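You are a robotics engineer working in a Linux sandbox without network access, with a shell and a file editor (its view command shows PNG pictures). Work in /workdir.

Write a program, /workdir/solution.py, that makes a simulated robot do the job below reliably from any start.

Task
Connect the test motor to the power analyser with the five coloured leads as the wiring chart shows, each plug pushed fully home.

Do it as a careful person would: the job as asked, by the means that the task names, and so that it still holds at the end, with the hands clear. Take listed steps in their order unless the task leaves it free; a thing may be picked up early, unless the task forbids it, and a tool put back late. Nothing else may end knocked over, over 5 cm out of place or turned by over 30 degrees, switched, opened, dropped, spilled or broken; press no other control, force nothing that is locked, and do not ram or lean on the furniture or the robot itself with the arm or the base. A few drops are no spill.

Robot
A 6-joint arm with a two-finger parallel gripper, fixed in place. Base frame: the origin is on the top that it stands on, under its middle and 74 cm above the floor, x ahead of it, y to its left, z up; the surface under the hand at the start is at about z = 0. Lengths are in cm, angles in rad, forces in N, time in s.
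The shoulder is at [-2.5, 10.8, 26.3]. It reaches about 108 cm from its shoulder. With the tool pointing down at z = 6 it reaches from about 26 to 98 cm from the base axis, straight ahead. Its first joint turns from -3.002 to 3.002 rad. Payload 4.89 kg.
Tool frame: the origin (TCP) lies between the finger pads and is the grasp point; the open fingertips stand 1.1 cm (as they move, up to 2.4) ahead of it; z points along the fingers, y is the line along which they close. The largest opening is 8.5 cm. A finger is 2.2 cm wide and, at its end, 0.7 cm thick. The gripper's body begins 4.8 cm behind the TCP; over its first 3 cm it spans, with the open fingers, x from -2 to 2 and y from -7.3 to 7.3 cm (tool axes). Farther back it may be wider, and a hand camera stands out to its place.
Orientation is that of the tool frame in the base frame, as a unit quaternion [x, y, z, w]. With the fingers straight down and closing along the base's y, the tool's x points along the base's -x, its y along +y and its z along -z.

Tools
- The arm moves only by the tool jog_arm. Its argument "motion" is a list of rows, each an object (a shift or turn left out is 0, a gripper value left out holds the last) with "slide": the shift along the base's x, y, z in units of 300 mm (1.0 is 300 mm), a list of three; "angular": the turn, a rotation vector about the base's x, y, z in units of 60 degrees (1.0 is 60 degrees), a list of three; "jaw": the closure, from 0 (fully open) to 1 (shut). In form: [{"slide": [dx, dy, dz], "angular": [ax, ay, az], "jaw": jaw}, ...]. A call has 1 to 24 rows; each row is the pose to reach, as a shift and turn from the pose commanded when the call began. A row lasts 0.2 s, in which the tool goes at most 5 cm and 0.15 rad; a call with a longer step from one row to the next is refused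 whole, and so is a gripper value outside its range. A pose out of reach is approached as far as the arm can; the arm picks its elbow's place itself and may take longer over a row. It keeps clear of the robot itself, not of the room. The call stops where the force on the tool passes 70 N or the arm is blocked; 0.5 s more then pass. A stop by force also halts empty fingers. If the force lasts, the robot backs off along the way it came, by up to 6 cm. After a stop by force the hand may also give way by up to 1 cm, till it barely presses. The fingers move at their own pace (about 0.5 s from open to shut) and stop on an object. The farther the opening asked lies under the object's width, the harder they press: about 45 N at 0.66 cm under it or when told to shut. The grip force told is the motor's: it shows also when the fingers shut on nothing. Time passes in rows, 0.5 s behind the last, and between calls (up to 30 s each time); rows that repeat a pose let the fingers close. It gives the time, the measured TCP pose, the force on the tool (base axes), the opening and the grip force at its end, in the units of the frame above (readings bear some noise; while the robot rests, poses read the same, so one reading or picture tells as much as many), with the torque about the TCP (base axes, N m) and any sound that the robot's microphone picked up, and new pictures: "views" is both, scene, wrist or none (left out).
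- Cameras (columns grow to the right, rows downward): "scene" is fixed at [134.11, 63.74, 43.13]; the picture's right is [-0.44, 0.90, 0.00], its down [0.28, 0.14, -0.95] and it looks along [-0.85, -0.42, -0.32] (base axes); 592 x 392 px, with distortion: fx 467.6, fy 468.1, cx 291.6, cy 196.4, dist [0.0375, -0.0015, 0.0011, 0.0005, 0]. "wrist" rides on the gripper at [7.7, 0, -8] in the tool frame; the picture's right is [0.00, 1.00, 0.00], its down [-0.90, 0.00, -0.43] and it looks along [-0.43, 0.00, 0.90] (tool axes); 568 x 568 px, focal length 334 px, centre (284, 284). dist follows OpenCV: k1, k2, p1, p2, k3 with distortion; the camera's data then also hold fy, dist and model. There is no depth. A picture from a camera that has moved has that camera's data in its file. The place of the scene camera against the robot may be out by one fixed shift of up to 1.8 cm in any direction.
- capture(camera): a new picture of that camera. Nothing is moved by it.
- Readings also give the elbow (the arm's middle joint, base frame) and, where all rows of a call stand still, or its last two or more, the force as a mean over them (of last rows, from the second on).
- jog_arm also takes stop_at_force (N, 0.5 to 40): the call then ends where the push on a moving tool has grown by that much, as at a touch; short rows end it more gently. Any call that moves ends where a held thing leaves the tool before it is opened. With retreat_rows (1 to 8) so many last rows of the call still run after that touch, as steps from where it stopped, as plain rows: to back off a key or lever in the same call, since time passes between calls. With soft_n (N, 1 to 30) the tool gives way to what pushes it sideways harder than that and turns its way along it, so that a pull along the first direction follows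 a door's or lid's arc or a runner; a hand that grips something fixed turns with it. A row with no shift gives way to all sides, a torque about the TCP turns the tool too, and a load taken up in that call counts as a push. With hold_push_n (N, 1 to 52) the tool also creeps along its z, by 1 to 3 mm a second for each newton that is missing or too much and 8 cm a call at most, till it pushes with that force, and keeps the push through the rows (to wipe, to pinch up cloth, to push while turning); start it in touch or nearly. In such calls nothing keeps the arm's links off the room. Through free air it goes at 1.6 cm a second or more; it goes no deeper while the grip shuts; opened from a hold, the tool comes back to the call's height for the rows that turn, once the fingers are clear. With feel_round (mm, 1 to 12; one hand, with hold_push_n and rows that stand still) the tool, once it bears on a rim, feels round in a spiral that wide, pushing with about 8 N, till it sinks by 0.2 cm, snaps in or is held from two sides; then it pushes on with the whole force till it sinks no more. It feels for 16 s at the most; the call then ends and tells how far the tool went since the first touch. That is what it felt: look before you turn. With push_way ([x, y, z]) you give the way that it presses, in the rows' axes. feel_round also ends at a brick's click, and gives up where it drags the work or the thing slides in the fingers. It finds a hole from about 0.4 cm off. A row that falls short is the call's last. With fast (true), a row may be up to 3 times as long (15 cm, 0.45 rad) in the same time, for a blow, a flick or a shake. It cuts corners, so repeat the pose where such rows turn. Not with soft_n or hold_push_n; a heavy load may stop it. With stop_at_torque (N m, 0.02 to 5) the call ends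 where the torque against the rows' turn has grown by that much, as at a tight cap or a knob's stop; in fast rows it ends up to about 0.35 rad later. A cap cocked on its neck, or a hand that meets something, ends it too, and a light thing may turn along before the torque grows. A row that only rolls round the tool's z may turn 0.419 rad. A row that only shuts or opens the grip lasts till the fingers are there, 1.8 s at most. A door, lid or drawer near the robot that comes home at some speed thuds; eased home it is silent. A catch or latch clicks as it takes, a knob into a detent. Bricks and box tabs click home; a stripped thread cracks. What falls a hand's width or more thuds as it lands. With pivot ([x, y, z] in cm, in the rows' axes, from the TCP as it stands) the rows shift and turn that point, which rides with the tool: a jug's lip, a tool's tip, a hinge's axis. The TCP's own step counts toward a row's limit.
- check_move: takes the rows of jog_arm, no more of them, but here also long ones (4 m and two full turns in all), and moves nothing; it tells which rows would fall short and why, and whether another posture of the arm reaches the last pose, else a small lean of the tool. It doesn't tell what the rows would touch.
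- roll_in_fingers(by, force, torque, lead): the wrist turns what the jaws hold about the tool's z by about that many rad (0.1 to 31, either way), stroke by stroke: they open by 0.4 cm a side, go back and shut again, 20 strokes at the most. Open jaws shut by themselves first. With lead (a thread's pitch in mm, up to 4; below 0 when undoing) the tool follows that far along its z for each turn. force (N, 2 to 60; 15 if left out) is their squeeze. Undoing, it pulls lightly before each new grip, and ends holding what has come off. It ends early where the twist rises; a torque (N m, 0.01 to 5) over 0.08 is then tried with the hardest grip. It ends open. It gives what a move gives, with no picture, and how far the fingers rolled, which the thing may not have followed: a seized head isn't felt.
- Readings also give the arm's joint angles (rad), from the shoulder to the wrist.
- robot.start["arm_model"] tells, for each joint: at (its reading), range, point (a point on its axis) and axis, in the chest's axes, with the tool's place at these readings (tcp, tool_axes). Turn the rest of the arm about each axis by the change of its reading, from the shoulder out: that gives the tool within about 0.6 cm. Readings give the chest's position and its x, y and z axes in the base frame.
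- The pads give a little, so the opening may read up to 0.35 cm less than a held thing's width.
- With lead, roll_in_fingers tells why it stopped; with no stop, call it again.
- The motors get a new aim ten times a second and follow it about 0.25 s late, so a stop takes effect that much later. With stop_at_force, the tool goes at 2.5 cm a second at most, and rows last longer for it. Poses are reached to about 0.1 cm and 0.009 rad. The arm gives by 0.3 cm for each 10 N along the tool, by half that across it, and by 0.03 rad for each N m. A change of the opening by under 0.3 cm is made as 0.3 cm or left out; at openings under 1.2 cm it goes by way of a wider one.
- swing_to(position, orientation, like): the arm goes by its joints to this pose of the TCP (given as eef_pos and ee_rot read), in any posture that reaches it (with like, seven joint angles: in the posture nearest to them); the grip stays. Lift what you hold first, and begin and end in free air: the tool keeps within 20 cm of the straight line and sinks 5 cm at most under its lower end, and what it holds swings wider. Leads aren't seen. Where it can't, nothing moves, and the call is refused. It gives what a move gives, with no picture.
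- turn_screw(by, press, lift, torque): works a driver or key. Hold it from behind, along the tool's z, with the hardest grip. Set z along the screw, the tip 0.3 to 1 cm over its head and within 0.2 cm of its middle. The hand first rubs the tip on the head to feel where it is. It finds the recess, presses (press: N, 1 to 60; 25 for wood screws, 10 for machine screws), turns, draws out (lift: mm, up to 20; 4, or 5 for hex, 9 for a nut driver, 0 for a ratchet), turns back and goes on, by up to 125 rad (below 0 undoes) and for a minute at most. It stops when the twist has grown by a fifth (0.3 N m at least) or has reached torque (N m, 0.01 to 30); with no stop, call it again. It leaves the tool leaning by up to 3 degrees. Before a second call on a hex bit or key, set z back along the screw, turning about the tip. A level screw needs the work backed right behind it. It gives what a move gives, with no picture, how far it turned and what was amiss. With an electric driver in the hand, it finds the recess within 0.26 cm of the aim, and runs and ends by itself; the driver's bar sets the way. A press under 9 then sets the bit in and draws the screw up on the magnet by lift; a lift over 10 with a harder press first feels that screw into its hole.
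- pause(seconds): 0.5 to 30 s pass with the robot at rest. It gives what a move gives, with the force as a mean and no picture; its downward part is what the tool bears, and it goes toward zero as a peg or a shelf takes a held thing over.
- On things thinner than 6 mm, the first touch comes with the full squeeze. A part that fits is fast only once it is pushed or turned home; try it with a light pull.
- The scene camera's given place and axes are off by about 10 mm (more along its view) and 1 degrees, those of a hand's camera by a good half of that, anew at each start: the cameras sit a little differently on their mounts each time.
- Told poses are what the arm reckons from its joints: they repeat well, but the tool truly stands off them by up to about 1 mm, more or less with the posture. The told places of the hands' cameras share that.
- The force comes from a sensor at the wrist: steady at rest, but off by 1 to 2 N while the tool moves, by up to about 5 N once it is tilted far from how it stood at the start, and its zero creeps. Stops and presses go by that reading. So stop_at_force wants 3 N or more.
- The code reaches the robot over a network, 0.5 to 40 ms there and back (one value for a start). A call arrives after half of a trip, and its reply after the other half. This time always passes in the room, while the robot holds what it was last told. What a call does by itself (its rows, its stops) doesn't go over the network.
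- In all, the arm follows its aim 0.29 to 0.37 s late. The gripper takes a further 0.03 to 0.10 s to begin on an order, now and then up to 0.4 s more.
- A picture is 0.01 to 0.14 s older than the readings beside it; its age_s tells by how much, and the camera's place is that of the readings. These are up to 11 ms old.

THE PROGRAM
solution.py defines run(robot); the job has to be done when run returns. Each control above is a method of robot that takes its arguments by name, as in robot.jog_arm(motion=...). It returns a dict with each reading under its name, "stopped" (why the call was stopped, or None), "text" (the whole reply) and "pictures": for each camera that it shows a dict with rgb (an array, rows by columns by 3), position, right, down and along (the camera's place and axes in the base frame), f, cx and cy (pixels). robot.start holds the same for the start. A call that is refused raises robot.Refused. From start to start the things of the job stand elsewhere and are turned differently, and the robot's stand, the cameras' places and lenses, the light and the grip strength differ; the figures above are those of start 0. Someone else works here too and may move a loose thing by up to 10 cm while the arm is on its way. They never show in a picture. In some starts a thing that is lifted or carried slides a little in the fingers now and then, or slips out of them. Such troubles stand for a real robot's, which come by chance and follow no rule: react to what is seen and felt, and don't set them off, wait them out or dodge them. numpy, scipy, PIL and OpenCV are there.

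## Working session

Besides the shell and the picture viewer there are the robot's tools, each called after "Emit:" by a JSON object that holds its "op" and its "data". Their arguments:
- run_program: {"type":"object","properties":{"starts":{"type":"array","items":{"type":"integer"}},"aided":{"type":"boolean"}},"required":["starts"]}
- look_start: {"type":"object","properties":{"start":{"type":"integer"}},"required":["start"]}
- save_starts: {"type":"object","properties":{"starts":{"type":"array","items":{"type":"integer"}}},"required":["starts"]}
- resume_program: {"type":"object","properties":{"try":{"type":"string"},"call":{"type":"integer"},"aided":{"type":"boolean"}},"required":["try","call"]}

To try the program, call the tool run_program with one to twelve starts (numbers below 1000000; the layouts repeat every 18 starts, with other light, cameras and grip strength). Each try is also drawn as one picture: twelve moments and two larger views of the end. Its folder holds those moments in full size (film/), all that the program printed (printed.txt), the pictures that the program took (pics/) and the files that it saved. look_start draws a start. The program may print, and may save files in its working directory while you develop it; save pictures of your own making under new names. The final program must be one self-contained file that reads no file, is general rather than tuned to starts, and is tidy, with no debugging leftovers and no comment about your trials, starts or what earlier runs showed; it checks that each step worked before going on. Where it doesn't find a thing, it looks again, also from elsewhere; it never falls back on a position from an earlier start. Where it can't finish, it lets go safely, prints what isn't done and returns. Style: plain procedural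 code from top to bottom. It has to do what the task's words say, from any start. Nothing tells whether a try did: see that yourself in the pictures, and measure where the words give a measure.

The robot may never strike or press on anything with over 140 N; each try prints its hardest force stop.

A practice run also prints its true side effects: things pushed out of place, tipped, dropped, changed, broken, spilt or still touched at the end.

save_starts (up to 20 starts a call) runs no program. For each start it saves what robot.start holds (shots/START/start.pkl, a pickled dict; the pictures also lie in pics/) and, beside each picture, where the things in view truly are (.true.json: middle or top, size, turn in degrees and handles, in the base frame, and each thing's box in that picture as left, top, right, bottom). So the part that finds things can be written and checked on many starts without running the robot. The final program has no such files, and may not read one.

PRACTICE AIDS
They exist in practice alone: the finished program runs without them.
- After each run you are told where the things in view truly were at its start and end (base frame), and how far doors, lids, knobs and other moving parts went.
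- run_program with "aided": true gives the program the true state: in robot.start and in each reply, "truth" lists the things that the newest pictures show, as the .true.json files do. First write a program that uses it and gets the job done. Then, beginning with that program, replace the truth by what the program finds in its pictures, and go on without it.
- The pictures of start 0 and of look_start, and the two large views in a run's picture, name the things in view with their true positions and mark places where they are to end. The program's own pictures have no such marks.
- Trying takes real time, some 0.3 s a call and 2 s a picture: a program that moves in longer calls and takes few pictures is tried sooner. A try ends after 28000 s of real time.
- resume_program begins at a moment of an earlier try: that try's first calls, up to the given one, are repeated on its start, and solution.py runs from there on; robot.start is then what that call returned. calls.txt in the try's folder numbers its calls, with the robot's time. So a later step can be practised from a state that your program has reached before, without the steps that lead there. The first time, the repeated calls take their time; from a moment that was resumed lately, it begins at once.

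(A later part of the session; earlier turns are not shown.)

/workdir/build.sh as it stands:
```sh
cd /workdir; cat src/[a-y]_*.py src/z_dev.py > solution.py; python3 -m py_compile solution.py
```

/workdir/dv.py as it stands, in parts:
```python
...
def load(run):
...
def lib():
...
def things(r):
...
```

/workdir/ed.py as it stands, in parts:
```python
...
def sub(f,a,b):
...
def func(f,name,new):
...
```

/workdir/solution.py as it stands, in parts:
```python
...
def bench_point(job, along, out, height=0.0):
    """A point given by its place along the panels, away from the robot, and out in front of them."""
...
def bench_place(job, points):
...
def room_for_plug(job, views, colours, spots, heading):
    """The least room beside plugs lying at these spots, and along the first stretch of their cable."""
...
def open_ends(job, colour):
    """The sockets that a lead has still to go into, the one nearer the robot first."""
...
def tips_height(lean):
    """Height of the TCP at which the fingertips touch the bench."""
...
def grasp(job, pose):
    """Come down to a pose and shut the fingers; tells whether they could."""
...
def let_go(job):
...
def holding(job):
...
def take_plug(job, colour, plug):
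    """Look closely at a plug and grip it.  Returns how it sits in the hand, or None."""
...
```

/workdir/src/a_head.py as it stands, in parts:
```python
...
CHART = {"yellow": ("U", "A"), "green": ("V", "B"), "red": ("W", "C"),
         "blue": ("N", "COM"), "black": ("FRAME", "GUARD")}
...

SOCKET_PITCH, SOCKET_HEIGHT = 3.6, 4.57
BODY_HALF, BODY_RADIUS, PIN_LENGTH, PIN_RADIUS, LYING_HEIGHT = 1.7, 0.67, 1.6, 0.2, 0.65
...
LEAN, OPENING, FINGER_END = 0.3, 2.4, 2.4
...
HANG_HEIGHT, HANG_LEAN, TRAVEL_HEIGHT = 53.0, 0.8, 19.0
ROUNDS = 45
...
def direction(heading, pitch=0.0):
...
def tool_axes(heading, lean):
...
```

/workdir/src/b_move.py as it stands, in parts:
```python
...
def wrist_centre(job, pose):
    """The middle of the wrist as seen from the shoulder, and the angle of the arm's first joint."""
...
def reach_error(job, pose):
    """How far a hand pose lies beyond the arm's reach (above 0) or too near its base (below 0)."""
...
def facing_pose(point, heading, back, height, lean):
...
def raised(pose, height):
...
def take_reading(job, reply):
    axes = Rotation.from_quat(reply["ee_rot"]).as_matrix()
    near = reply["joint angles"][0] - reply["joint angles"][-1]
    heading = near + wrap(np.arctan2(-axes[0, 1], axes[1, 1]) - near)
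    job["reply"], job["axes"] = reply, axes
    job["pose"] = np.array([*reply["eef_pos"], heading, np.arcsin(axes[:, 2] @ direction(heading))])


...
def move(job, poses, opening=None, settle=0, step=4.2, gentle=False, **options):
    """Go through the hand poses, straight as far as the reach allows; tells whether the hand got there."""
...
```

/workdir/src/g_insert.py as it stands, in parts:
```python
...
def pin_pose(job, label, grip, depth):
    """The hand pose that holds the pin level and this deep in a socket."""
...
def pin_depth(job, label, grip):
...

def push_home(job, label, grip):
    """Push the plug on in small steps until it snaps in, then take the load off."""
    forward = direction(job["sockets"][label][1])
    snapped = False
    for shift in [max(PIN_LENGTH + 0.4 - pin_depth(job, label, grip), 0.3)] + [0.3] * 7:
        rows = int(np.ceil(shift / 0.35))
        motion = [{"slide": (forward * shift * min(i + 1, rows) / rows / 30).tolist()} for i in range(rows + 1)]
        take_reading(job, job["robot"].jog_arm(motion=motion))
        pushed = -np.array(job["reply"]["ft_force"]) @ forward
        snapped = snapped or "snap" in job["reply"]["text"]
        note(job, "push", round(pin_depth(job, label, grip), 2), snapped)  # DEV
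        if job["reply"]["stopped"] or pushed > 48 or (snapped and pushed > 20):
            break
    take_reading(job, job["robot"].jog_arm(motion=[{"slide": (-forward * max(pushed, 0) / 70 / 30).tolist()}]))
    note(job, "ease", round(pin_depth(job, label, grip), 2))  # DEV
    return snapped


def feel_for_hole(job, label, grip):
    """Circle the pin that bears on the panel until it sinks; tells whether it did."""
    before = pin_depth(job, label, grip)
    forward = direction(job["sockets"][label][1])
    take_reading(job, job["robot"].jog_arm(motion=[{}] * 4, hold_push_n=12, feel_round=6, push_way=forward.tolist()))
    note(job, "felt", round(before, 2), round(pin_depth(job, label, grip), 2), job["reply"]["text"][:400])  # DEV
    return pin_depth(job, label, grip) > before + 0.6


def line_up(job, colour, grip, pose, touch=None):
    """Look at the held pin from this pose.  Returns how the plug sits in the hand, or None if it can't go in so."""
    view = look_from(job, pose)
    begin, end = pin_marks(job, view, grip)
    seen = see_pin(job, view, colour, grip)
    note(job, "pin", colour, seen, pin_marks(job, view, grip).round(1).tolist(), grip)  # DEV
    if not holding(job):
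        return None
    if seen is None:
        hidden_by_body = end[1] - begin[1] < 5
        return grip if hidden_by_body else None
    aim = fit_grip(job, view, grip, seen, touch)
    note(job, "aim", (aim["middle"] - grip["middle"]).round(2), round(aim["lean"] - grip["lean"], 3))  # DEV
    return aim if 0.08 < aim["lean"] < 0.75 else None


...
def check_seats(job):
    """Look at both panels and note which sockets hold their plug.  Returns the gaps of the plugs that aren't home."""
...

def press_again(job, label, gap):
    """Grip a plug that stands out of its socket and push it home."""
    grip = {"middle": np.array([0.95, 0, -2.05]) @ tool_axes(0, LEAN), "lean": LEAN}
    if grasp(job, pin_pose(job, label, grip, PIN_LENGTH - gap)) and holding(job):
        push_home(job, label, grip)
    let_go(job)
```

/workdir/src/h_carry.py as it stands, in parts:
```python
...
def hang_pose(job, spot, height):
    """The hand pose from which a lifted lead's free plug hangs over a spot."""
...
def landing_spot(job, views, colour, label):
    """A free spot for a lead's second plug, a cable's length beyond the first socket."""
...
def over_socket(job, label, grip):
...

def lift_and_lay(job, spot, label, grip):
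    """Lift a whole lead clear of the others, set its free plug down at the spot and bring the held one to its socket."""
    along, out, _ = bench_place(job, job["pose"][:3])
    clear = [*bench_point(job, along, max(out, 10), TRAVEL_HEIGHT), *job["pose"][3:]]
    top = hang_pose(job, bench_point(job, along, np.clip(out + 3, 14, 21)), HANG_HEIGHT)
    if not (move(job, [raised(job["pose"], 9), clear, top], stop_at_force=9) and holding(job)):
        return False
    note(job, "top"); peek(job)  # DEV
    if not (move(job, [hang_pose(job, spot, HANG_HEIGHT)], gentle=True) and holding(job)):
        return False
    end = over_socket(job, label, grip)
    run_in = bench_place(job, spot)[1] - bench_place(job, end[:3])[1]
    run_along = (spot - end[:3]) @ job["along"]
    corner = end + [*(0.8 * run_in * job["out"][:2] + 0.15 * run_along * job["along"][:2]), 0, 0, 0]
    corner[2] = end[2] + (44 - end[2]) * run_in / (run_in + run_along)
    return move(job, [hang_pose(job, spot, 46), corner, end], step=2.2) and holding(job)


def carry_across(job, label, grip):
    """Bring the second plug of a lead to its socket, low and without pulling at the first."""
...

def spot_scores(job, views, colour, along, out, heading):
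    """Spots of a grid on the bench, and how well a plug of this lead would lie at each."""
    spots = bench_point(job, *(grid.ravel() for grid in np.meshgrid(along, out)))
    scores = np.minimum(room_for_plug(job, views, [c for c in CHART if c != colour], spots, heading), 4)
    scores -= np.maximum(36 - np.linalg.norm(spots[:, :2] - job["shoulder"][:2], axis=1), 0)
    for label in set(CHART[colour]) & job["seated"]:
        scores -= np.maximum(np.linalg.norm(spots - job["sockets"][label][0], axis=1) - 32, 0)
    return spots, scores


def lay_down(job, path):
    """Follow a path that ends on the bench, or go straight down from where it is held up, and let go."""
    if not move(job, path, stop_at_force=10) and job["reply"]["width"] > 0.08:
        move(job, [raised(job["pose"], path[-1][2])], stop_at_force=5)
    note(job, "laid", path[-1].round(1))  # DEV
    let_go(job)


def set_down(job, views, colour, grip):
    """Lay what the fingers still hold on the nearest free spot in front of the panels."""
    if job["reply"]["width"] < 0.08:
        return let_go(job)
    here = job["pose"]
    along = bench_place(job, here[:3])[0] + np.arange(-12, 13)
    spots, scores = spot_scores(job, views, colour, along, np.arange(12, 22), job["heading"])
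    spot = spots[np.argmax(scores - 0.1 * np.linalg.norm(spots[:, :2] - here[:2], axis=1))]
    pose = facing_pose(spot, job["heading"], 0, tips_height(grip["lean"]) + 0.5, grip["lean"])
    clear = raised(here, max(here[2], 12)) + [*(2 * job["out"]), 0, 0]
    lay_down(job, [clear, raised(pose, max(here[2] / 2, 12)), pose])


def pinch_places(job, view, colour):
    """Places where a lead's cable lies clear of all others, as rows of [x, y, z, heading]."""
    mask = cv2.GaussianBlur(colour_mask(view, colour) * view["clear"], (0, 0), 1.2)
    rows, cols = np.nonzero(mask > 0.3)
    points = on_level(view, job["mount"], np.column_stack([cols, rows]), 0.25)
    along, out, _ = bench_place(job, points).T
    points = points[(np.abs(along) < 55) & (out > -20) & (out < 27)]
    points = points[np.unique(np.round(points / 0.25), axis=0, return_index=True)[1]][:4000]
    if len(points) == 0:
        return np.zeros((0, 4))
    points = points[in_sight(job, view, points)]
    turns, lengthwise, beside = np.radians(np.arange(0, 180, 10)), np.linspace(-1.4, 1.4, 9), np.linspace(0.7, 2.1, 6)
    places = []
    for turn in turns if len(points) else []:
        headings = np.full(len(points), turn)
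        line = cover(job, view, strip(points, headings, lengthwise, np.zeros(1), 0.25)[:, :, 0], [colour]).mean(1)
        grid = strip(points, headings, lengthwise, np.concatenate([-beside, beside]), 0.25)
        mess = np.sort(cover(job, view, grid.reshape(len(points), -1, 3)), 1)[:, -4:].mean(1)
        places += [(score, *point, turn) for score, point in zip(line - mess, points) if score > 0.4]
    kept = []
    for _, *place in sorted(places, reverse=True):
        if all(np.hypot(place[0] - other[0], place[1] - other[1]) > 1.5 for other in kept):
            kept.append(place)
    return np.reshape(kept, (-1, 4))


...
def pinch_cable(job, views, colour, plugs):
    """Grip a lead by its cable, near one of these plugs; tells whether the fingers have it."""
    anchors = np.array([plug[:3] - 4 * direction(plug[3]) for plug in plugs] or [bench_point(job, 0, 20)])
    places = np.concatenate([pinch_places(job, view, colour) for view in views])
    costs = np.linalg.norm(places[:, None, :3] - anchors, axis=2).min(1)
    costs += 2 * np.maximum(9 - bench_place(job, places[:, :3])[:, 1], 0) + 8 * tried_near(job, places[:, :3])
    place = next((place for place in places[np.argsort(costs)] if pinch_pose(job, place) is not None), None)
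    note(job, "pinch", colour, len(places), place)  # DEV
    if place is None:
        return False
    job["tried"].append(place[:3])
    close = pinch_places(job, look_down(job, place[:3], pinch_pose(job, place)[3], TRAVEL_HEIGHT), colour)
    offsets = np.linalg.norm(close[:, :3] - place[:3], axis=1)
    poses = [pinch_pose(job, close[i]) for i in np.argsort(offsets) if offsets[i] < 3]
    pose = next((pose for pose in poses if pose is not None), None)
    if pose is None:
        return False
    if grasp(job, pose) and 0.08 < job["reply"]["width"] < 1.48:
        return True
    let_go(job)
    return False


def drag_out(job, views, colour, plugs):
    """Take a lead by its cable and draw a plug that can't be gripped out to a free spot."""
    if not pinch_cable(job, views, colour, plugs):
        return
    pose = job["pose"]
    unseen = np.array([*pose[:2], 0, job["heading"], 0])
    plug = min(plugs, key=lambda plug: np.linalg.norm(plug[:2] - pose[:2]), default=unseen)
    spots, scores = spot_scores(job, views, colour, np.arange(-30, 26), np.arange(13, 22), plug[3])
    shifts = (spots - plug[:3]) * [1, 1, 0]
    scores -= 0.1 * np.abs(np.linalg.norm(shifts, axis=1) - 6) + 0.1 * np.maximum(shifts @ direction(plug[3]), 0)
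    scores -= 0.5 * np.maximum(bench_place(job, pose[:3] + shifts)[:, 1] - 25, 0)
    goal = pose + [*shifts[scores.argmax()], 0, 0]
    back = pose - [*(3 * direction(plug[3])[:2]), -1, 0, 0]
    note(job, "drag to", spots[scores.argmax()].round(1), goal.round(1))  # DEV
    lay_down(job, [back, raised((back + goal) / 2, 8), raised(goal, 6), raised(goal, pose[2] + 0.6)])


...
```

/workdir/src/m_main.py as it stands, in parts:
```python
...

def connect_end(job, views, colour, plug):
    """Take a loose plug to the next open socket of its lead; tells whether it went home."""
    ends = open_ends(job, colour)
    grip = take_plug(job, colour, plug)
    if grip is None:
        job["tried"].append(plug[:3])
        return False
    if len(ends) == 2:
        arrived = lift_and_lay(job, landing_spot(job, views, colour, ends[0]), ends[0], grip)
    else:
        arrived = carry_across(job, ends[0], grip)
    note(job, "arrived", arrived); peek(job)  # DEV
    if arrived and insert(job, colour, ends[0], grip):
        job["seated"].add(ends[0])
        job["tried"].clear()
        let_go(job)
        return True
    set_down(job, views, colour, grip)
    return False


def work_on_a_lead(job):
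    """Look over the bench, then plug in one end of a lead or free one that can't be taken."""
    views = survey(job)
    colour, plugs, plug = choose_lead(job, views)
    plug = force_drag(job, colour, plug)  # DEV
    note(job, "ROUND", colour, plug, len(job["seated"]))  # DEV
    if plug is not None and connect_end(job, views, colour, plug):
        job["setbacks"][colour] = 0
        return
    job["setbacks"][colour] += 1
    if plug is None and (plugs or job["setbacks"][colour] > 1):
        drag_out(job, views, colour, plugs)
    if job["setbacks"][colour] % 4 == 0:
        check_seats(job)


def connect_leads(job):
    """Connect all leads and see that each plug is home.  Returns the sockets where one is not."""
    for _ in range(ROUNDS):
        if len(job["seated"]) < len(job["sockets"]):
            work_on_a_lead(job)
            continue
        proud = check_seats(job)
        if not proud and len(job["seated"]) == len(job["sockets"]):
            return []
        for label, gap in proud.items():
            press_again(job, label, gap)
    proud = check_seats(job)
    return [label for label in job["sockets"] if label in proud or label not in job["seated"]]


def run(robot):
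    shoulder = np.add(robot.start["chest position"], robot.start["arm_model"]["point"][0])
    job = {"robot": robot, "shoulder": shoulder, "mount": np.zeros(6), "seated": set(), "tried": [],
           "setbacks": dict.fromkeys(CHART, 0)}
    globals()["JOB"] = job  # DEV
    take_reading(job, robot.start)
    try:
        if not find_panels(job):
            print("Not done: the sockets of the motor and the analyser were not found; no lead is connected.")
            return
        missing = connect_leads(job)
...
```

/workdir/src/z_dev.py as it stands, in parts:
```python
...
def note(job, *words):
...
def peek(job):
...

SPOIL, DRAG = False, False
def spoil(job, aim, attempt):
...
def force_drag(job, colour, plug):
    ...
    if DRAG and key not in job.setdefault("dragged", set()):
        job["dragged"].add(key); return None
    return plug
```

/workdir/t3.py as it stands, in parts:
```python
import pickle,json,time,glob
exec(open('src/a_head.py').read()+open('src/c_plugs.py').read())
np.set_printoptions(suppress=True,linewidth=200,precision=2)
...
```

```bash
cd /workdir && python3 - <<'E'
from dv import *
L,J=load('009_start7')
r=[r for r in L if r['n']==107][0];print([ (k,r[k]) for k in r if 'hear' in k or 'sound' in k], [l for l in r['text'].split('\n') if 'snap' in l])
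print(set(l for run in ('009_start7','009_start9','009_start3','009_start12') for r in load(run)[0] for l in r['text'].split('\n') if 'heard' in l))
E
python3 - <<'E'
from ed import *
sub('b_move.py','''    job["reply"], job["axes"] = reply, axes
''','''    job["reply"], job["axes"] = reply, axes
    job["snapped"] = job["snapped"] or "snap" in reply.get("text", "")
''')
sub('a_head.py','SOCKET_PITCH, SOCKET_HEIGHT = 3.6, 4.57','SOCKET_PITCH, SOCKET_HEIGHT, BENCH_DEPTH = 3.6, 4.57, 32.5')
func('g_insert.py','push_home','''
def push_home(job, label, grip):
    """Push the plug on in small steps until it snaps in or slides in the fingers, then take the load off."""
    forward = direction(job["sockets"][label][1])
    for shift in [max(PIN_LENGTH + 0.4 - pin_depth(job, label, grip), 0.3)] + [0.3] * 9:
        rows = int(np.ceil(shift / 0.35))
        motion = [{"slide": (forward * shift * min(i + 1, rows) / rows / 30).tolist()} for i in range(rows + 1)]
        take_reading(job, job["robot"].jog_arm(motion=motion))
        pushed = -np.array(job["reply"]["ft_force"]) @ forward
        note(job, "push", round(pin_depth(job, label, grip), 2), job["snapped"])  # DEV
        slid = pin_depth(job, label, grip) > PIN_LENGTH + 0.8
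        if job["reply"]["stopped"] or slid or pushed > (20 if job["snapped"] else 55):
            break
    take_reading(job, job["robot"].jog_arm(motion=[{"slide": (-forward * max(pushed, 0) / 70 / 30).tolist()}]))
''')
func('g_insert.py','feel_for_hole','''
def feel_for_hole(job, label, grip):
    """Circle a pin that bears on the panel until it sinks; tells whether it is in the hole."""
    before = pin_depth(job, label, grip)
    forward = direction(job["sockets"][label][1])
    take_reading(job, job["robot"].jog_arm(motion=[{}] * 4, hold_push_n=12, feel_round=6, push_way=forward.tolist()))
    note(job, "felt", round(before, 2), round(pin_depth(job, label, grip), 2))  # DEV
    return job["snapped"] or pin_depth(job, label, grip) > min(before + 0.7, max(before + 0.3, 0.9))
''')
sub('g_insert.py','''    return aim if 0.08 < aim["lean"] < 0.75 else None''','''    return aim if 0.08 < aim["lean"] < 0.75 and np.linalg.norm(aim["middle"] - grip["middle"]) < 1 else None''')
func('g_insert.py','insert','''
def enter_socket(job, colour, label, grip):
    """Put the held pin into a socket.  Returns how the plug sits in the hand, or None if it didn't go in."""
    socket, heading = job["sockets"][label]
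    job["snapped"] = False
    aim = line_up(job, colour, grip, pin_pose(job, label, grip, -1.5))
    for attempt in range(3):
        if aim is None:
            return None
        aim = spoil(job, aim, attempt)  # DEV
        move(job, [pin_pose(job, label, aim, -0.7)], step=1.0, settle=1, stop_at_force=11)
        entered = move(job, [pin_pose(job, label, aim, 0.9)], step=0.25, stop_at_force=11)
        note(job, "in", label, attempt, round(pin_depth(job, label, aim), 2))  # DEV
        touch = direction(heading) @ job["axes"], (socket - job["pose"][:3]) @ direction(heading)
        if holding(job) and (entered or feel_for_hole(job, label, aim)):
            return aim
        back = job["pose"] - [*(direction(heading) * (max(pin_depth(job, label, aim), 0) + 1.5)), 0, 0]
        aim = line_up(job, colour, {**grip, "doubt": 3}, back, touch)
    return None
''')
func('g_insert.py','press_again','''
def press_from_behind(job, label, gap):
    """Shut the fingers behind the body of a plug that stands out of its socket, and push it home by its shoulder."""
    grip = {"middle": np.array([BODY_HALF + 1.5, 0, -1.5]) @ tool_axes(0, 0.2), "lean": 0.2}
    job["snapped"] = False
    if grasp(job, pin_pose(job, label, grip, PIN_LENGTH - gap)):
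        push_home(job, label, grip)
    let_go(job)


def mend_seats(job):
    """Press home all plugs that stand out of their sockets.  Returns the sockets where one still does."""
    proud = check_seats(job)
    for _ in range(3):
        if not proud:
            break
        for label, gap in proud.items():
            press_from_behind(job, label, gap)
        proud = check_seats(job)
    return list(proud)
''')

func('h_carry.py','lift_and_lay','''
def hoist(job, spot):
    """Lift a whole lead clear of the others and let its free end hang over a spot."""
    along, out, _ = bench_place(job, job["pose"][:3])
    clear = [*bench_point(job, along, max(out, 10), TRAVEL_HEIGHT), *job["pose"][3:]]
    top = hang_pose(job, bench_point(job, along, np.clip(out + 3, 14, 21)), HANG_HEIGHT)
    return (move(job, [raised(job["pose"], 9), clear, top], stop_at_force=9)
            and move(job, [hang_pose(job, spot, HANG_HEIGHT)], gentle=True))


def lift_and_lay(job, spot, label, grip):
    """Hoist a lead by one plug, set its free plug down at the spot and bring the held one to its socket."""
    if not (hoist(job, spot) and holding(job)):
        return False
    end = over_socket(job, label, grip)
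    run_in = bench_place(job, spot)[1] - bench_place(job, end[:3])[1]
    run_along = (spot - end[:3]) @ job["along"]
    corner = end + [*(0.8 * run_in * job["out"][:2] + 0.15 * run_along * job["along"][:2]), 0, 0, 0]
    corner[2] = end[2] + (44 - end[2]) * run_in / (run_in + run_along)
    return move(job, [hang_pose(job, spot, 46), corner, end], step=2.2) and holding(job)
''')
func('h_carry.py','spot_scores','''
def spot_scores(job, views, colour, along, out, heading):
    """Spots of a grid on the bench, and how well a plug of this lead would lie at each."""
    spots = bench_point(job, *(grid.ravel() for grid in np.meshgrid(along, out)))
    scores = np.minimum(room_for_plug(job, views, [c for c in CHART if c != colour], spots, heading), 4)
    scores -= np.maximum(36 - np.linalg.norm(spots[:, :2] - job["shoulder"][:2], axis=1), 0)
    for label in set(CHART[colour]) & job["seated"]:
        scores -= np.maximum(np.linalg.norm(spots - job["sockets"][label][0], axis=1) - 32, 0)
    return spots, scores
''')
func('h_carry.py','lay_down','''
def lay_down(job, path, **options):
    """Follow a path that ends on the bench, or go straight down from where it is held up, and let go."""
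    if not move(job, path, stop_at_force=10, **options) and job["reply"]["width"] > 0.08:
        move(job, [raised(job["pose"], path[-1][2])], stop_at_force=5)
    note(job, "laid", path[-1].round(1))  # DEV
    let_go(job)
''')
sub('h_carry.py','def lay_down(job, path, **options):','def lay_down(job, path):')
sub('h_carry.py','stop_at_force=10, **options)','stop_at_force=10)')
sub('h_carry.py','(out > -20) & (out < 27)]','(out > -20) & (out < BENCH_DEPTH - 1.5)]')
sub('h_carry.py','bench_point(job, 0, 20)])','bench_point(job, 0, BENCH_DEPTH)])')
func('h_carry.py','drag_out','''
def spread_out(job, views, colour):
    """Hoist a loose lead that is held by its cable, and lay it out straight on top of the others."""
    heading = np.arctan2(job["along"][1], job["along"][0])
    spots, scores = spot_scores(job, views, colour, np.arange(8, 24), np.arange(14, 25), heading)
    scores -= [reach_error(job, hang_pose(job, spot, HANG_HEIGHT)) for spot in spots]
    spot = spots[np.argmax(scores - 0.1 * np.abs(bench_place(job, spots)[:, 0] - 20))]
    note(job, "spread", spot.round(1))  # DEV
    if hoist(job, spot):
        lay_down(job, [hang_pose(job, spot, 42), facing_pose(spot, heading, 36, tips_height(LEAN) + 1, LEAN)])
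    else:
        set_down(job, views, colour, LEAN)


def drag_out(job, views, colour, plug):
    """Draw the loose end of a lead that is held by its cable out to a free spot."""
    pose = job["pose"]
    spots, scores = spot_scores(job, views, colour, np.arange(-30, 26), np.arange(13, 22), plug[3])
    shifts = (spots - plug[:3]) * [1, 1, 0]
    scores -= 0.1 * np.abs(np.linalg.norm(shifts, axis=1) - 6) + 0.1 * np.maximum(shifts @ direction(plug[3]), 0)
    scores -= 0.5 * np.maximum(bench_place(job, pose[:3] + shifts)[:, 1] - 25, 0)
    goal = pose + [*shifts[scores.argmax()], 0, 0]
    back = pose - [*(3 * direction(plug[3])[:2]), -1, 0, 0]
    note(job, "drag to", spots[scores.argmax()].round(1), goal.round(1))  # DEV
    lay_down(job, [back, raised((back + goal) / 2, 8), raised(goal, 6), raised(goal, pose[2] + 0.6)])


def free_lead(job, views, colour, plugs):
    """Move a lead by its cable so that a plug comes to lie where it can be gripped."""
    if not pinch_cable(job, views, colour, plugs):
        return
    if len(open_ends(job, colour)) == 2:
        spread_out(job, views, colour)
    else:
        drag_out(job, views, colour, plugs[0] if plugs else np.array([*job["pose"][:2], 0, job["heading"], 0]))
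''')
sub('h_carry.py','def set_down(job, views, colour, grip):','def set_down(job, views, colour, lean):')
sub('h_carry.py','tips_height(grip["lean"]) + 0.5, grip["lean"])','tips_height(lean) + 0.5, lean)')

func('m_main.py','connect_end','''
def connect_end(job, views, colour, plug):
    """Take a loose plug to the next open socket of its lead; tells whether it sits there."""
    ends = open_ends(job, colour)
    label, grip = ends[0], take_plug(job, colour, plug)
    if grip is None:
        job["tried"].append(plug[:3])
        return False
    if len(ends) == 2:
        arrived = lift_and_lay(job, landing_spot(job, views, colour, label), label, grip)
    else:
        arrived = carry_across(job, label, grip)
    note(job, "arrived", arrived); peek(job)  # DEV
    aim = enter_socket(job, colour, label, grip) if arrived else None
    if aim is None:
        set_down(job, views, colour, grip["lean"])
        return False
    if not weak(job):  # DEV
        push_home(job, label, aim)  # UNINDENT
    let_go(job)
    job["seated"].add(label)
    job["tried"].clear()
    if not job["snapped"]:
        mend_seats(job)
    return label in job["seated"]
''')
sub('m_main.py','''        drag_out(job, views, colour, plugs)
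''','''        free_lead(job, views, colour, plugs)
''')
func('m_main.py','connect_leads','''
def connect_leads(job):
    """Connect all leads and see that each plug is home.  Returns the sockets where one is not."""
    rounds = 0
    while True:
        while len(job["seated"]) < len(job["sockets"]) and rounds < ROUNDS:
            work_on_a_lead(job)
            rounds += 1
        proud = mend_seats(job)
        if len(job["seated"]) == len(job["sockets"]) or rounds == ROUNDS:
            return [label for label in job["sockets"] if label in proud or label not in job["seated"]]
''')
sub('m_main.py','"setbacks": dict.fromkeys(CHART, 0)}','"setbacks": dict.fromkeys(CHART, 0), "snapped": False}')
sub('z_dev.py','SPOIL, DRAG = False, False','''SPOIL, DRAG, WEAK = False, False, False
def weak(job): return WEAK and len(job["seated"]) % 3 != 2''')
sub('z_dev.py','''        job["dragged"].add(key); return None''','''        job["dragged"].add(key); job["setbacks"][colour] -= 1; return None''')
sub('m_main.py','''    if job["setbacks"][colour] % 4 == 0:''','''    if job["setbacks"][colour] % 4 == 3:''')
E
sh build.sh && sed -i 's/^SPOIL, DRAG, WEAK = .*/SPOIL, DRAG, WEAK = False, True, True/' solution.py && python3 -m pyflakes solution.py 2>&1 | head -5
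```

```text
[('heard', 'snap')] ['heard: snap']
{'heard: thud', 'heard: snap', 'heard: pop'}
python3.13: No module named pyflakes
```

```bash
cd /workdir && python3 - <<'E'
from dv import *
import collections
for run in sorted(d.split('/')[1] for d in glob.glob('runs/00[89]*')):
    L,J=load(run)
    print(run,[(r['n'],r['stack'][1:3],r['heard'],r['width']) for r in L if r.get('heard') and r['heard']!='snap'])
E
```

```text
008_start0 []
008_start15 []
008_start17 []
008_start5 []
008_start7 []
008_start9 []
009_start12 [(333, ['lift_and_lay', 'connect_end'], 'thud', 1.27)]
009_start3 []
009_start7 [(117, ['look_from', 'line_up'], 'pop', 1.3)]
009_start9 []
```

Emit:
{"op": "run_program", "data": {"starts": [7,12,11,6], "aided": true}}

```text
start 7: the program ran to its end; ended at 2020 s after 601 calls; force stops 0; side effects: none; picture: runs/010_start7/film.png
truly, at the start (base frame, cm): yellow lead middle [39.9, 38.0, 0.3]; yellow plug middle [40.9, 25.4, 0.6], turned 171.0 degrees; yellow plug middle [35.0, 26.3, 0.6], turned 171.0 degrees; green lead middle [81.6, 30.1, 0.3]; green plug middle [77.2, 18.2, 0.6], turned 146.0 degrees; green plug middle [72.2, 21.6, 0.6], turned 146.0 degrees; red lead middle [48.6, 40.0, 0.3]; red plug middle [52.1, 27.9, 0.6], turned -178.0 degrees; red plug middle [46.1, 27.6, 0.6], turned -178.0 degrees; blue lead middle [20.3, 25.2, 0.3]; blue plug middle [16.7, 13.1, 0.6], turned 150.0 degrees; blue plug middle [11.5, 16.2, 0.6], turned 150.0 degrees; black lead middle [69.1, 42.8, 0.3]; black plug middle [66.0, 30.6, 0.6], turned 152.0 degrees; black plug middle [60.7, 33.4, 0.6], turned 152.0 degrees
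truly, at the end (base frame, cm): yellow lead middle [53.1, 24.4, 2.5]; yellow plug middle [36.5, 18.2, 4.6], turned -1.0 degrees; yellow plug middle [69.7, 18.2, 4.6], turned -180.0 degrees; green lead middle [49.9, 25.0, 3.9]; green plug middle [32.9, 18.2, 4.6], turned 179.0 degrees; green plug middle [66.1, 18.2, 4.6], turned 0.0 degrees; red lead middle [45.9, 25.2, 4.0]; red plug middle [62.5, 18.2, 4.6], turned -179.0 degrees; red plug middle [29.3, 18.2, 4.6], turned 179.0 degrees; blue lead middle [47.1, 27.7, 3.3]; blue plug middle [40.1, 18.2, 4.6], turned 0.0 degrees; blue plug middle [58.9, 18.2, 4.6], turned 0.0 degrees; black lead middle [50.4, 29.9, 2.6]; black plug middle [55.3, 18.2, 4.6], turned 180.0 degrees; black plug middle [43.7, 18.2, 4.6], turned -179.0 degrees; wiring chart middle [56.3, -13.2, 20.8], turned 179.0 degrees
All ten plugs are home.

start 12: the program ran to its end; ended at 1555 s after 477 calls; force stops 0; side effects: none; picture: runs/010_start12/film.png
truly, at the start (base frame, cm): yellow lead middle [50.8, 34.5, 0.3]; yellow plug middle [54.1, 22.3, 0.6], turned -179.0 degrees; yellow plug middle [48.1, 22.2, 0.6], turned -179.0 degrees; green lead middle [86.2, 36.6, 0.3]; green plug middle [91.7, 25.2, 0.6], turned -168.0 degrees; green plug middle [85.8, 24.0, 0.6], turned -168.0 degrees; red lead middle [63.5, 35.1, 0.3]; red plug middle [63.9, 22.5, 0.6], turned 168.0 degrees; red plug middle [58.0, 23.7, 0.6], turned 168.0 degrees; blue lead middle [37.2, 35.1, 0.3]; blue plug middle [35.4, 22.6, 0.6], turned 158.0 degrees; blue plug middle [29.8, 24.9, 0.6], turned 158.0 degrees; black lead middle [80.4, 32.1, 0.3]; black plug middle [80.8, 19.0, 0.6], turned 146.0 degrees; black plug middle [75.8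, 22.3, 0.6], turned 146.0 degrees
truly, at the end (base frame, cm): yellow lead middle [63.3, 20.0, 3.9]; yellow plug middle [79.7, 13.2, 4.6], turned -180.0 degrees; yellow plug middle [46.5, 13.2, 4.6], turned 0.0 degrees; green lead middle [59.5, 20.4, 3.5]; green plug middle [42.9, 13.2, 4.6], turned 179.0 degrees; green plug middle [76.1, 13.2, 4.6], turned 1.0 degrees; red lead middle [55.9, 19.3, 3.7]; red plug middle [39.3, 13.2, 4.6], turned 180.0 degrees; red plug middle [72.5, 13.2, 4.6], turned 0.0 degrees; blue lead middle [59.9, 24.2, 3.6]; blue plug middle [50.1, 13.2, 4.6], turned 180.0 degrees; blue plug middle [68.9, 13.2, 4.6], turned 0.0 degrees; black lead middle [59.1, 24.0, 2.1]; black plug middle [53.7, 13.2, 4.6], turned 180.0 degrees; black plug middle [65.3, 13.2, 4.6], turned 0.0 degrees
All ten plugs are home.

start 11: the program ran to its end; ended at 2301 s after 695 calls; force stops 0; side effects: none; picture: runs/010_start11/film.png
truly, at the start (base frame, cm): yellow lead middle [36.5, 34.3, 0.3]; yellow plug middle [41.4, 22.7, 0.6], turned -171.0 degrees; yellow plug middle [35.4, 21.7, 0.6], turned -171.0 degrees; green lead middle [68.3, 37.4, 0.3]; green plug middle [77.1, 28.3, 0.6], turned -150.0 degrees; green plug middle [72.0, 25.2, 0.6], turned -150.0 degrees; red lead middle [56.8, 32.8, 0.3]; red plug middle [52.7, 20.6, 0.6], turned 147.0 degrees; red plug middle [47.9, 24.1, 0.6], turned 152.0 degrees; blue lead middle [15.6, 29.3, 0.3]; blue plug middle [22.8, 19.0, 0.6], turned -159.0 degrees; blue plug middle [17.3, 16.8, 0.6], turned -159.0 degrees; black lead middle [60.0, 36.5, 0.4]; black plug middle [66.0, 25.3, 0.6], turned -165.0 degrees; black plug middle [60.2, 23.7, 0.7], turned -165.0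 degrees; wiring chart middle [43.4, -17.1, 20.8], turned 175.0 degrees
truly, at the end (base frame, cm): yellow lead middle [53.1, 18.9, 3.5]; yellow plug middle [36.5, 13.2, 4.6], turned 179.0 degrees; yellow plug middle [69.7, 13.2, 4.6], turned -180.0 degrees; green lead middle [49.2, 20.2, 3.5]; green plug middle [32.9, 13.2, 4.6], turned 180.0 degrees; green plug middle [66.1, 13.2, 4.6], turned 1.0 degrees; red lead middle [45.5, 19.3, 5.2]; red plug middle [62.5, 13.2, 4.6], turned 0.0 degrees; red plug middle [29.3, 13.2, 4.6], turned 180.0 degrees; blue lead middle [50.5, 24.3, 3.4]; blue plug middle [40.1, 13.2, 4.6], turned 180.0 degrees; blue plug middle [58.9, 13.2, 4.6], turned 0.0 degrees; black lead middle [50.2, 23.7, 3.4]; black plug middle [55.3, 13.2, 4.6], turned 0.0 degrees; black plug middle [43.7, 13.2, 4.6], turned 0.0 degrees
All ten plugs are home.

start 6: the program ran to its end; ended at 1189 s after 391 calls; force stops 0; side effects: none; picture: runs/010_start6/film.png
truly, at the start (base frame, cm): yellow lead middle [77.9, -39.8, 0.3]; yellow plug middle [71.3, -29.0, 0.6], turned 18.0 degrees; yellow plug middle [77.0, -27.2, 0.6], turned 18.0 degrees; green lead middle [44.6, -47.9, 0.2]; green plug middle [40.2, -36.0, 0.7], turned 7.0 degrees; green plug middle [46.2, -35.4, 0.6], turned 7.0 degrees; red lead middle [59.2, -34.8, 0.3]; red plug middle [55.2, -22.8, 0.6], turned 5.0 degrees; red plug middle [61.2, -22.3, 0.6], turned 5.0 degrees; blue lead middle [89.0, -39.0, 0.3]; blue plug middle [86.0, -26.8, 0.6], turned 0.0 degrees; blue plug middle [92.0, -26.8, 0.6], turned 0.0 degrees; black lead middle [40.4, -35.0, 0.3]; black plug middle [41.3, -22.4, 0.6], turned -18.0 degrees; black plug middle [47.0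, -24.2, 0.6], turned -18.0 degrees
truly, at the end (base frame, cm): yellow lead middle [56.8, -25.2, 2.9]; yellow plug middle [73.5, -18.2, 4.6], turned 0.0 degrees; yellow plug middle [40.3, -18.2, 4.6], turned -180.0 degrees; green lead middle [60.7, -25.3, 3.9]; green plug middle [77.1, -18.2, 4.6], turned 180.0 degrees; green plug middle [43.9, -18.2, 4.6], turned 0.0 degrees; red lead middle [64.7, -24.8, 3.1]; red plug middle [47.5, -18.2, 4.6], turned 1.0 degrees; red plug middle [80.7, -18.2, 4.6], turned 0.0 degrees; blue lead middle [60.7, -29.4, 2.5]; blue plug middle [69.9, -18.2, 4.6], turned -180.0 degrees; blue plug middle [51.1, -18.2, 4.6], turned -180.0 degrees; black lead middle [63.1, -28.6, 2.8]; black plug middle [54.7, -18.2, 4.6], turned 180.0 degrees; black plug middle [66.3, -18.2, 4.6], turned -180.0 degrees
All ten plugs are home.
```

```bash
cd /workdir && cat > sm.py <<'E'
# one line of events per try
import sys,re,glob
for p in sys.argv[1:]:
  for d in sorted(glob.glob('runs/'+p)):
    o=[]
    for l in open(d+'/notes.txt'):
        w=l.split()
        if len(w)<3 or not w[0].startswith('['): continue
        n,k=w[0][1:],w[2]
        h=re.findall(r': (pop|thud)',l)
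        if k=='ROUND': o.append(f"\n  {n}" if 0 else f" |{n} {w[3][:3]}{'-' if w[4]=='None' else ''}")
        elif k=='close' and re.search(r'None \|',l): o.append('noplan' if '[[' in l else 'gone')
        elif k=='down' and float(re.findall(r'-?\d+\.\d*',l.split('down')[1])[2])>0.25: o.append('hit')
        elif k=='shut':
            wd=float(l.split('|')[1].split(']')[2].split()[0])
            if not 1.1<wd<1.48: o.append(f'w{wd}')
        elif k=='pinch' and 'None' in l: o.append('nopinch')
        elif k=='spread': o.append('spread')
        elif k=='drag': o.append('drag')
        elif k=='arrived' and w[3]=='False': o.append('STOP')
        elif k=='pin' and w[4]=='None': o.append('nopin')
        elif k=='in': o.append(w[3]+('' if float(w[5])>0.5 else '!'+w[5]))
        elif k=='felt': o.append('F'+w[4])
        elif k=='laid' and o[-1] not in('spread','drag'): o.append('laid')
        elif k=='seat' and float(w[4])>0.5 and float(w[5])>0.13: o.append(f'gap{w[3]}')
        elif k=='push' and w[4]=='False' and float(w[3])>2.3: o.append('slid')
        o+=h
    print(d[5:],*o)
E
python3 sm.py '010*'; grep -h '\] push' runs/010_start7/notes.txt | head -12 | cut -c1-100
```

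```text
010_start11  |14 red- w0.24 spread  |26 yel- w0.61 spread  |37 yel A gapA w0.75  |69 yel- w0.27 drag  |81 yel U gapU w0.75  |109 red- w0.24 spread  |121 red STOP laid  |134 gre- w0.24 spread  |147 gre B  |167 gre- w0.61 drag  |180 gre V gapV w0.75  |209 bla- w0.65 spread  |222 bla STOP laid  |235 blu- w0.31 spread  |247 blu STOP laid  |259 red- w0.54 spread  |270 red STOP laid  |283 bla STOP laid  |299 red STOP laid  |313 blu STOP laid  |326 bla GUARD gapGUARD w0.75  |357 bla- w0.24 drag  |368 bla FRAME  |387 blu-  |394 blu STOP laid  |408 red-  |416 red  |423 blu COM gapCOM w0.75  |454 blu- w0.65 drag  |465 blu N gapN w0.75  |493 red- w0.61 spread  |505 red STOP laid  |518 red STOP laid  |530 red STOP laid  |545 red STOP laid  |558 red hit  |566 red hit  |578 red- w0.24 spread  |592 red STOP laid  |607 red STOP laid  |620 red STOP laid  |633 red C  |653 red- w0.24 drag  |663 red W gapW w0.75
010_start12  |15 red- w0.69 spread  |25 red C gapC w0.76  |55 red- w0.28 drag  |65 red W gapW w0.76  |92 yel- w0.64 spread  |104 yel A  |124 yel- w0.6 drag  |134 yel U gapU w0.76  |162 gre- w0.28 spread  |174 gre B gapB w0.76  |204 gre- w0.69 drag  |214 gre V  |231 bla- w0.28 spread  |243 bla GUARD gapGUARD w0.76  |273 bla- w0.71 drag  |285 bla FRAME gapFRAME w0.76  |313 blu- w0.28 spread  |324 blu STOP laid  |337 blu STOP laid  |350 blu STOP laid  |364 blu STOP laid  |377 blu STOP laid  |393 blu STOP laid  |405 blu COM  |425 blu- w0.32 drag  |435 blu- w0.64 drag  |446 blu N gapN w0.76
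010_start6  |14 red- w0.25 spread  |26 red W gapW w0.76  |56 red- w0.61 drag  |66 red C gapC w0.76  |94 yel- w0.65 spread  |106 yel U  |127 yel- w0.25 drag  |139 yel A gapA w0.76  |166 gre- w0.36 spread  |178 gre V gapV w0.76  |209 gre- w0.25 drag  |219 gre B  |236 bla- hit  |246 bla FRAME gapFRAME w0.76  |277 bla- w0.65 drag  |289 bla GUARD gapGUARD w0.72  |316 blu- w0.29 spread  |329 blu N  |351 blu- w0.61 drag  |361 blu COM gapCOM w0.76
010_start7  |15 red- w0.29 spread  |27 red STOP laid  |40 yel- w0.65 spread  |53 yel A gapA w0.76  |84 yel- w0.32 drag  |95 yel U gapU w0.76  |125 gre- w0.32 spread  |138 gre B  |159 gre- w0.61 drag  |170 gre V gapV w0.76  |198 bla- w0.61 spread  |211 bla GUARD gapGUARD w0.76  |242 bla- w0.68 drag  |255 bla FRAME  |273 red- w0.29 spread  |286 red C gapC w0.76  |316 red- w0.72 drag  |326 red W gapW w0.76  |354 blu- w0.32 spread  |365 blu- w0.29 spread  |377 blu STOP laid  |390 blu STOP laid  |407 blu STOP laid  |422 blu STOP laid  |435 blu STOP laid  |450 blu STOP laid  |465 blu STOP laid  |481 blu STOP laid  |495 blu STOP laid  |508 blu STOP laid  |524 blu nopin laid  |540 blu COM  |560 blu- w0.29 drag  |571 blu N gapN w0.76
[75 t310] push 1.57 True | [36.6 22.   6.1] [ 1. 17.  0.] 0.72  : snap
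[76 t311] push 1.62 True | [36.6 21.9  6.1] [ 1. 26. -1.] 0.76 
[116 t405] push 1.5 True | [69.8 22.   6.1] [ 1. 16.  1.] 0.76  : snap
[117 t406] push 1.64 True | [69.8 21.9  6.1] [ 2. 22. -0.] 0.76 
[152 t542] push 1.7 True | [33.  19.4  6.6] [-3. 12. -0.] 1.3  : snap
[153 t543] push 1.7 True | [33.  19.4  6.7] [-3. 23. -1.] 1.3 
[189 t626] push 1.4 False | [66.1 22.1  6.1] [ 1. 19. -1.] 0.76 
[190 t627] push 1.61 True | [66.2 21.9  6.1] [ 1. 21. -1.] 0.76  : snap
[233 t780] push 1.6 True | [43.8 21.9  6.1] [ 1. 14.  0.] 0.76  : snap
[234 t781] push 1.61 True | [43.8 21.9  6.1] [-0. 23.  1.] 0.76 
[266 t865] push 1.65 True | [55.4 19.6  6.7] [ 2. 16. -2.] 1.3  : snap
[267 t866] push 1.7 True | [55.4 19.5  6.7] [ 0. 24. -2.] 1.3 
```

```bash
cd /workdir && python3 - <<'E'
from dv import *
exec(lib())
for run in ('010_start7','010_start11','010_start12'):
    L,J=load(run)
    for i,r in enumerate(L):
        if 'peek' in r['stack'] and 'set_down' in L[i+1]['stack']+L[i+2]['stack']:
            q=L[i-1];st=[x for x in L[:i] if 'grasp' in x['stack']][-1]
            print(run[4:],q['n'],q['stack'][1],'from',np.round(st['eef_pos']),round(st['joint angles'][0]-st['joint angles'][-1],1),'at',np.round(q['eef_pos']),np.round(q['ft_force']),q['width'],(q['stopped'] or '')[:95])
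E
```

```text
start7 33 hoist from [27. 46.  3.] 0.6 at [29. 39. 49.] [ 2. -0. -1.] 1.3 
start7 383 hoist from [19. 31.  3.] -1.5 at [21. 33. 43.] [ 3. -0. -0.] 1.3 
start7 397 hoist from [20. 40.  3.] 3.8 at [21. 39. 37.] [ 0. -1. -0.] 1.3 
start7 414 hoist from [21. 39.  3.] 1.7 at [22. 39. 27.] [ 1. -1. -1.] 1.4 
start7 428 hoist from [21. 38.  3.] -0.6 at [23. 38. 49.] [ 2. -1. -1.] 1.4 
start7 442 hoist from [19. 46.  3.] 2.6 at [20. 43. 32.] [-0. -1. -0.] 1.3 
start7 456 hoist from [19. 40.  3.] -0.5 at [22. 38. 48.] [ 2. -0. -1.] 1.33 
start7 472 hoist from [17. 41.  3.] 3.4 at [18. 40. 32.] [-1. -1. -0.] 1.4 
start7 488 hoist from [18. 42.  3.] 2.3 at [19. 41. 29.] [ 0. -1. -1.] 1.4 
start7 501 hoist from [19. 38.  3.] -1.6 at [21. 38. 50.] [ 3.  0. -1.] 1.3 
start7 515 hoist from [21. 39.  3.] -1.9 at [25. 38. 52.] [ 2. -0. -0.] 1.33 
start7 533 lift_and_lay from [26. 39.  3.] -1.9 at [40. 25. 10.] [ 1.  0. -0.] 1.4 
start11 127 hoist from [25. 28.  3.] -1.2 at [26. 29. 34.] [-0. -2. -1.] 1.33 
start11 228 hoist from [34. 27.  3.] -1.5 at [36. 29. 45.] [-0. -2. -0.] 1.29 
start11 253 hoist from [31. 23.  3.] -1.1 at [32. 24. 33.] [-1. -2. -0.] 1.33 
start11 276 hoist from [22. 29.  3.] -1.3 at [23. 31. 36.] [-1. -2. -1.] 1.33 
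start11 291 hoist from [36. 36.  3.] 2.9 at [38. 33. 49.] [ 1. -4. -1.] 1.29 
start11 305 hoist from [25. 36.  3.] -0.7 at [27. 34. 40.] [-0. -2. -1.] 1.36 
start11 319 hoist from [18. 20.  3.] -1.7 at [19. 23. 26.] [-2.  0. -1.] 1.29 
start11 400 hoist from [33. 31.  3.] -0.6 at [34. 32. 43.] [-1. -2. -0.] 1.29 
start11 511 hoist from [19. 37.  3.] 1.0 at [19. 36. 24.] [ 1. -1. -1.] 1.33 
start11 524 hoist from [24. 32.  3.] -1.6 at [25. 33. 43.] [-1. -2. -1.] 1.33 
start11 536 hoist from [21. 35.  3.] -0.2 at [22. 34. 32.] [-1. -2. -1.] 1.33 
start11 551 hoist from [22. 33.  3.] -1.2 at [23. 33. 40.] [-2. -1. -0.] 1.33 
start11 599 hoist from [31. 36.  3.] 1.8 at [32. 34. 40.] [ 1. -3. -1.] 1.33 
start11 613 hoist from [32. 34.  3.] 0.5 at [34. 34. 36.] [ 1. -2. -1.] 1.29 
start11 626 hoist from [33. 33.  3.] -1.4 at [35. 33. 49.] [-0. -3. -1.] 1.33 
start12 330 hoist from [31. 32.  3.] -2.3 at [33. 33. 49.] [-0.  1. -3.] 1.27 
start12 343 hoist from [33. 33.  3.] -1.8 at [35. 33. 49.] [ 0. -0. -3.] 1.32 
start12 356 hoist from [33. 38.  3.] -2.2 at [35. 33. 50.] [-1.  0. -3.] 1.32 
start12 370 hoist from [34. 28.  3.] -2.0 at [36. 31. 48.] [ 0.  0. -4.] 1.27 
start12 385 hoist from [33. 36.  3.] 3.5 at [35. 34. 48.] [ 1. -0. -1.] 1.27 
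start12 399 hoist from [32. 28.  3.] -0.2 at [34. 29. 34.] [-0.  0. -3.] 1.27 
```

```bash
cd /workdir && python3 - <<'E'
from dv import *
exec(lib())
for run,ns in (('010_start12',(330,399)),('010_start11',(319,511)),('010_start7',(414,))):
    L,J=load(run);job=J
    for i,r in enumerate(L):
        if r['n'] in ns and 'hoist' in r['stack']:
            p=L[i-1];m=r['call'][1]['motion']
            print(run,r['n'],len(m),[ (k,r[k]) for k in r if k not in('text','call','stack','truth','pictures','n','ee_rot','ft_force','ft_torque','width','gripper_force','chest position','chest axes','stopped')],p['time_s'])
            take_reading(job,r);print('  at',job['pose'],wrist_centre(job,job['pose']),'goal',np.array(p['eef_pos'])+30*np.array(m[-1]['slide']))
E
```

```text
010_start12 330 24 [('time_s', 1035.0), ('eef_pos', [32.88, 32.85, 48.65]), ('joint angles', [0.932, -0.279, 0.0, 1.941, 1.96, 2.26, 1.117]), ('elbow', [-1.5, -9.0, 67.19]), ('out of reach, approached as far as the arm can', "row 22 (row 22: the arm would meet the robot's body; short by 0.8 cm and 0.052 rad)"), ("joints allow a turn about the tool's z of", [1.92, -4.189])] 1015.9
  at [32.88 32.85 48.65 -0.29  0.74] (array([11.25, 37.57, 40.19]), np.float64(0.9500147842634551)) goal [33.24 33.04 53.  ]
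010_start12 399 14 [('time_s', 1349.8), ('eef_pos', [33.55, 28.96, 33.62]), ('joint angles', [0.688, -0.337, 0.0, 2.313, 2.354, 1.929, 0.731]), ('elbow', [-5.28, -8.39, 66.38]), ('out of reach, approached as far as the arm can', "row 9 (row 9: the arm would meet the robot's body; short by 0.5 cm and 0.0 rad)"), ("joints allow a turn about the tool's z of", [2.269, -3.665])] 1336.6
  at [33.55 28.96 33.62 -0.11  0.51] (array([15.73, 30.29, 28.38]), np.float64(0.7105669794633411)) goal [35.   30.74 53.  ]
010_start11 319 19 [('time_s', 1177.7), ('eef_pos', [18.65, 22.78, 26.31]), ('joint angles', [0.929, -0.284, 0.0, 2.293, 1.676, 1.991, 2.272]), ('elbow', [-1.69, -9.1, 67.09]), ('out of reach, approached as far as the arm can', "row 9 (row 9: the arm would meet the robot's body; short by 2.4 cm and 0.122 rad)"), ("joints allow a turn about the tool's z of", [0.698, -5.236]), ('hardest press of base, trunk or arm so far', '39 N'), ('stops so far', 1)] 1167.2
  at [18.65 22.78 26.31 -1.27  0.53] (array([ 9.06, 34.5 , 20.88]), np.float64(0.9498571151324511)) goal [22.58 29.49 53.  ]
010_start11 511 14 [('time_s', 1682.3), ('eef_pos', [19.27, 36.34, 23.55]), ('joint angles', [0.869, -0.295, 0.0, 2.539, 2.611, 1.574, 0.0]), ('elbow', [-2.51, -8.99, 66.99]), ('out of reach, approached as far as the arm can', "row 7 (row 7: the arm would meet the robot's body; short by 3.0 cm and 0.105 rad)"), ("joints allow a turn about the tool's z of", [2.967, -2.967]), ('hardest press of base, trunk or arm so far', '39 N'), ('stops so far', 1)] 1673.2
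  at [19.27 36.34 23.55  0.87  0.37] (array([ 7.63, 29.7 , 19.83]), np.float64(0.8923147544885648)) goal [21.46 33.03 53.  ]
010_start7 414 20 [('time_s', 1369.8), ('eef_pos', [21.56, 39.18, 27.46]), ('joint angles', [0.74, -0.316, 0.0, 2.445, 2.498, 1.36, -0.501]), ('elbow', [-4.19, -8.4, 66.7]), ('out of reach, approached as far as the arm can', "row 9 (row 9: the arm would meet the robot's body; short by 0.6 cm and 0.035 rad)"), ("joints allow a turn about the tool's z of", [3.491, -2.443])] 1359.2
  at [21.56 39.18 27.46  1.28  0.42] (array([12.7 , 29.66, 23.23]), np.float64(0.7616784237712562)) goal [23.44 38.1  53.  ]
```

```bash
cd /workdir && python3 - <<'E'
from dv import *
exec(lib())
for run in sorted(d.split('/')[1] for d in glob.glob('runs/0*') if d>'runs/006'):
    try: L,J=load(run)
    except Exception as e: continue
    K='hardest press of base, trunk or arm so far';last=None
    for i,r in enumerate(L):
        if r.get(K) and r[K]!=last:
            last=r[K];p=[x for x in L[:i] if 'eef_pos' in x][-1]
            print(run,r['n'],r['stack'],last,p['eef_pos'],p['joint angles'],'->',r['eef_pos'],r['joint angles'],r['elbow'],r['stopped'],r['ft_force'],len(r['call'][1]['motion']))
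            print('   ',[(k,r[k]) for k in r if k.startswith('out of') or k.startswith('stopped in')])
import pickle
s=pickle.load(open('shots/0/start.pkl','rb'))
for k,v in s['arm_model'].items(): print(k,np.round(v,2).tolist() if not isinstance(v,str) else v)
E
```

```text
010_start11 294 ['move', 'lay_down', 'set_down', 'connect_end'] 39 N [38.42, 33.47, 48.58] [0.581, -0.405, 0.0, 2.115, 2.435, 1.705, 0.154] -> [38.01, 33.54, 9.4] [0.592, 0.667, 0.0, 2.587, 3.978, 1.712, 0.161] [27.4, 15.2, 59.7] stopped in row 10: the arm was blocked (forearm on something outside); the commanded pose is now the measured one [1.1, -3.4, -0.8] 11
    [('stopped in row 10', 'the arm was blocked (forearm on something outside); the commanded pose is now the measured one')]
at [0.67, 0.25, 0.0, 1.54, 1.79, 1.57, 0.67]
range [[-2.97, 2.97], [-1.66, 1.95], [0.0, 0.0], [0.03, 2.86], [-1.15, 4.76], [-2.97, 2.97], [-3.05, 3.05]]
point [[6.0, 0.0, 0.0], [-2.53, 10.85, 0.0], [-2.53, 10.85, 0.0], [13.87, 7.08, 41.17], [43.93, 30.72, 32.56], [36.08, 40.7, 32.56], [43.94, 46.89, 22.56]]
axis [[0.0, 0.0, 1.0], [-0.62, 0.79, 0.0], [0.0, 0.0, 0.0], [-0.62, 0.79, 0.0], [0.62, -0.79, 0.0], [-0.79, -0.62, -0.0], [0.0, 0.0, -1.0]]Traceback (most recent call last):
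  File "<stdin>", line 14, in <module>
    return _wrapfunc(a, 'round', decimals=decimals, out=out)
    return _wrapit(obj, method, *args, **kwds)
    result = getattr(arr, method)(*args, **kwds)
numpy._core._exceptions._UFuncOutputCastingError: Cannot cast ufunc 'multiply' output from dtype('float64') to dtype('bool') with casting rule 'same_kind'
```

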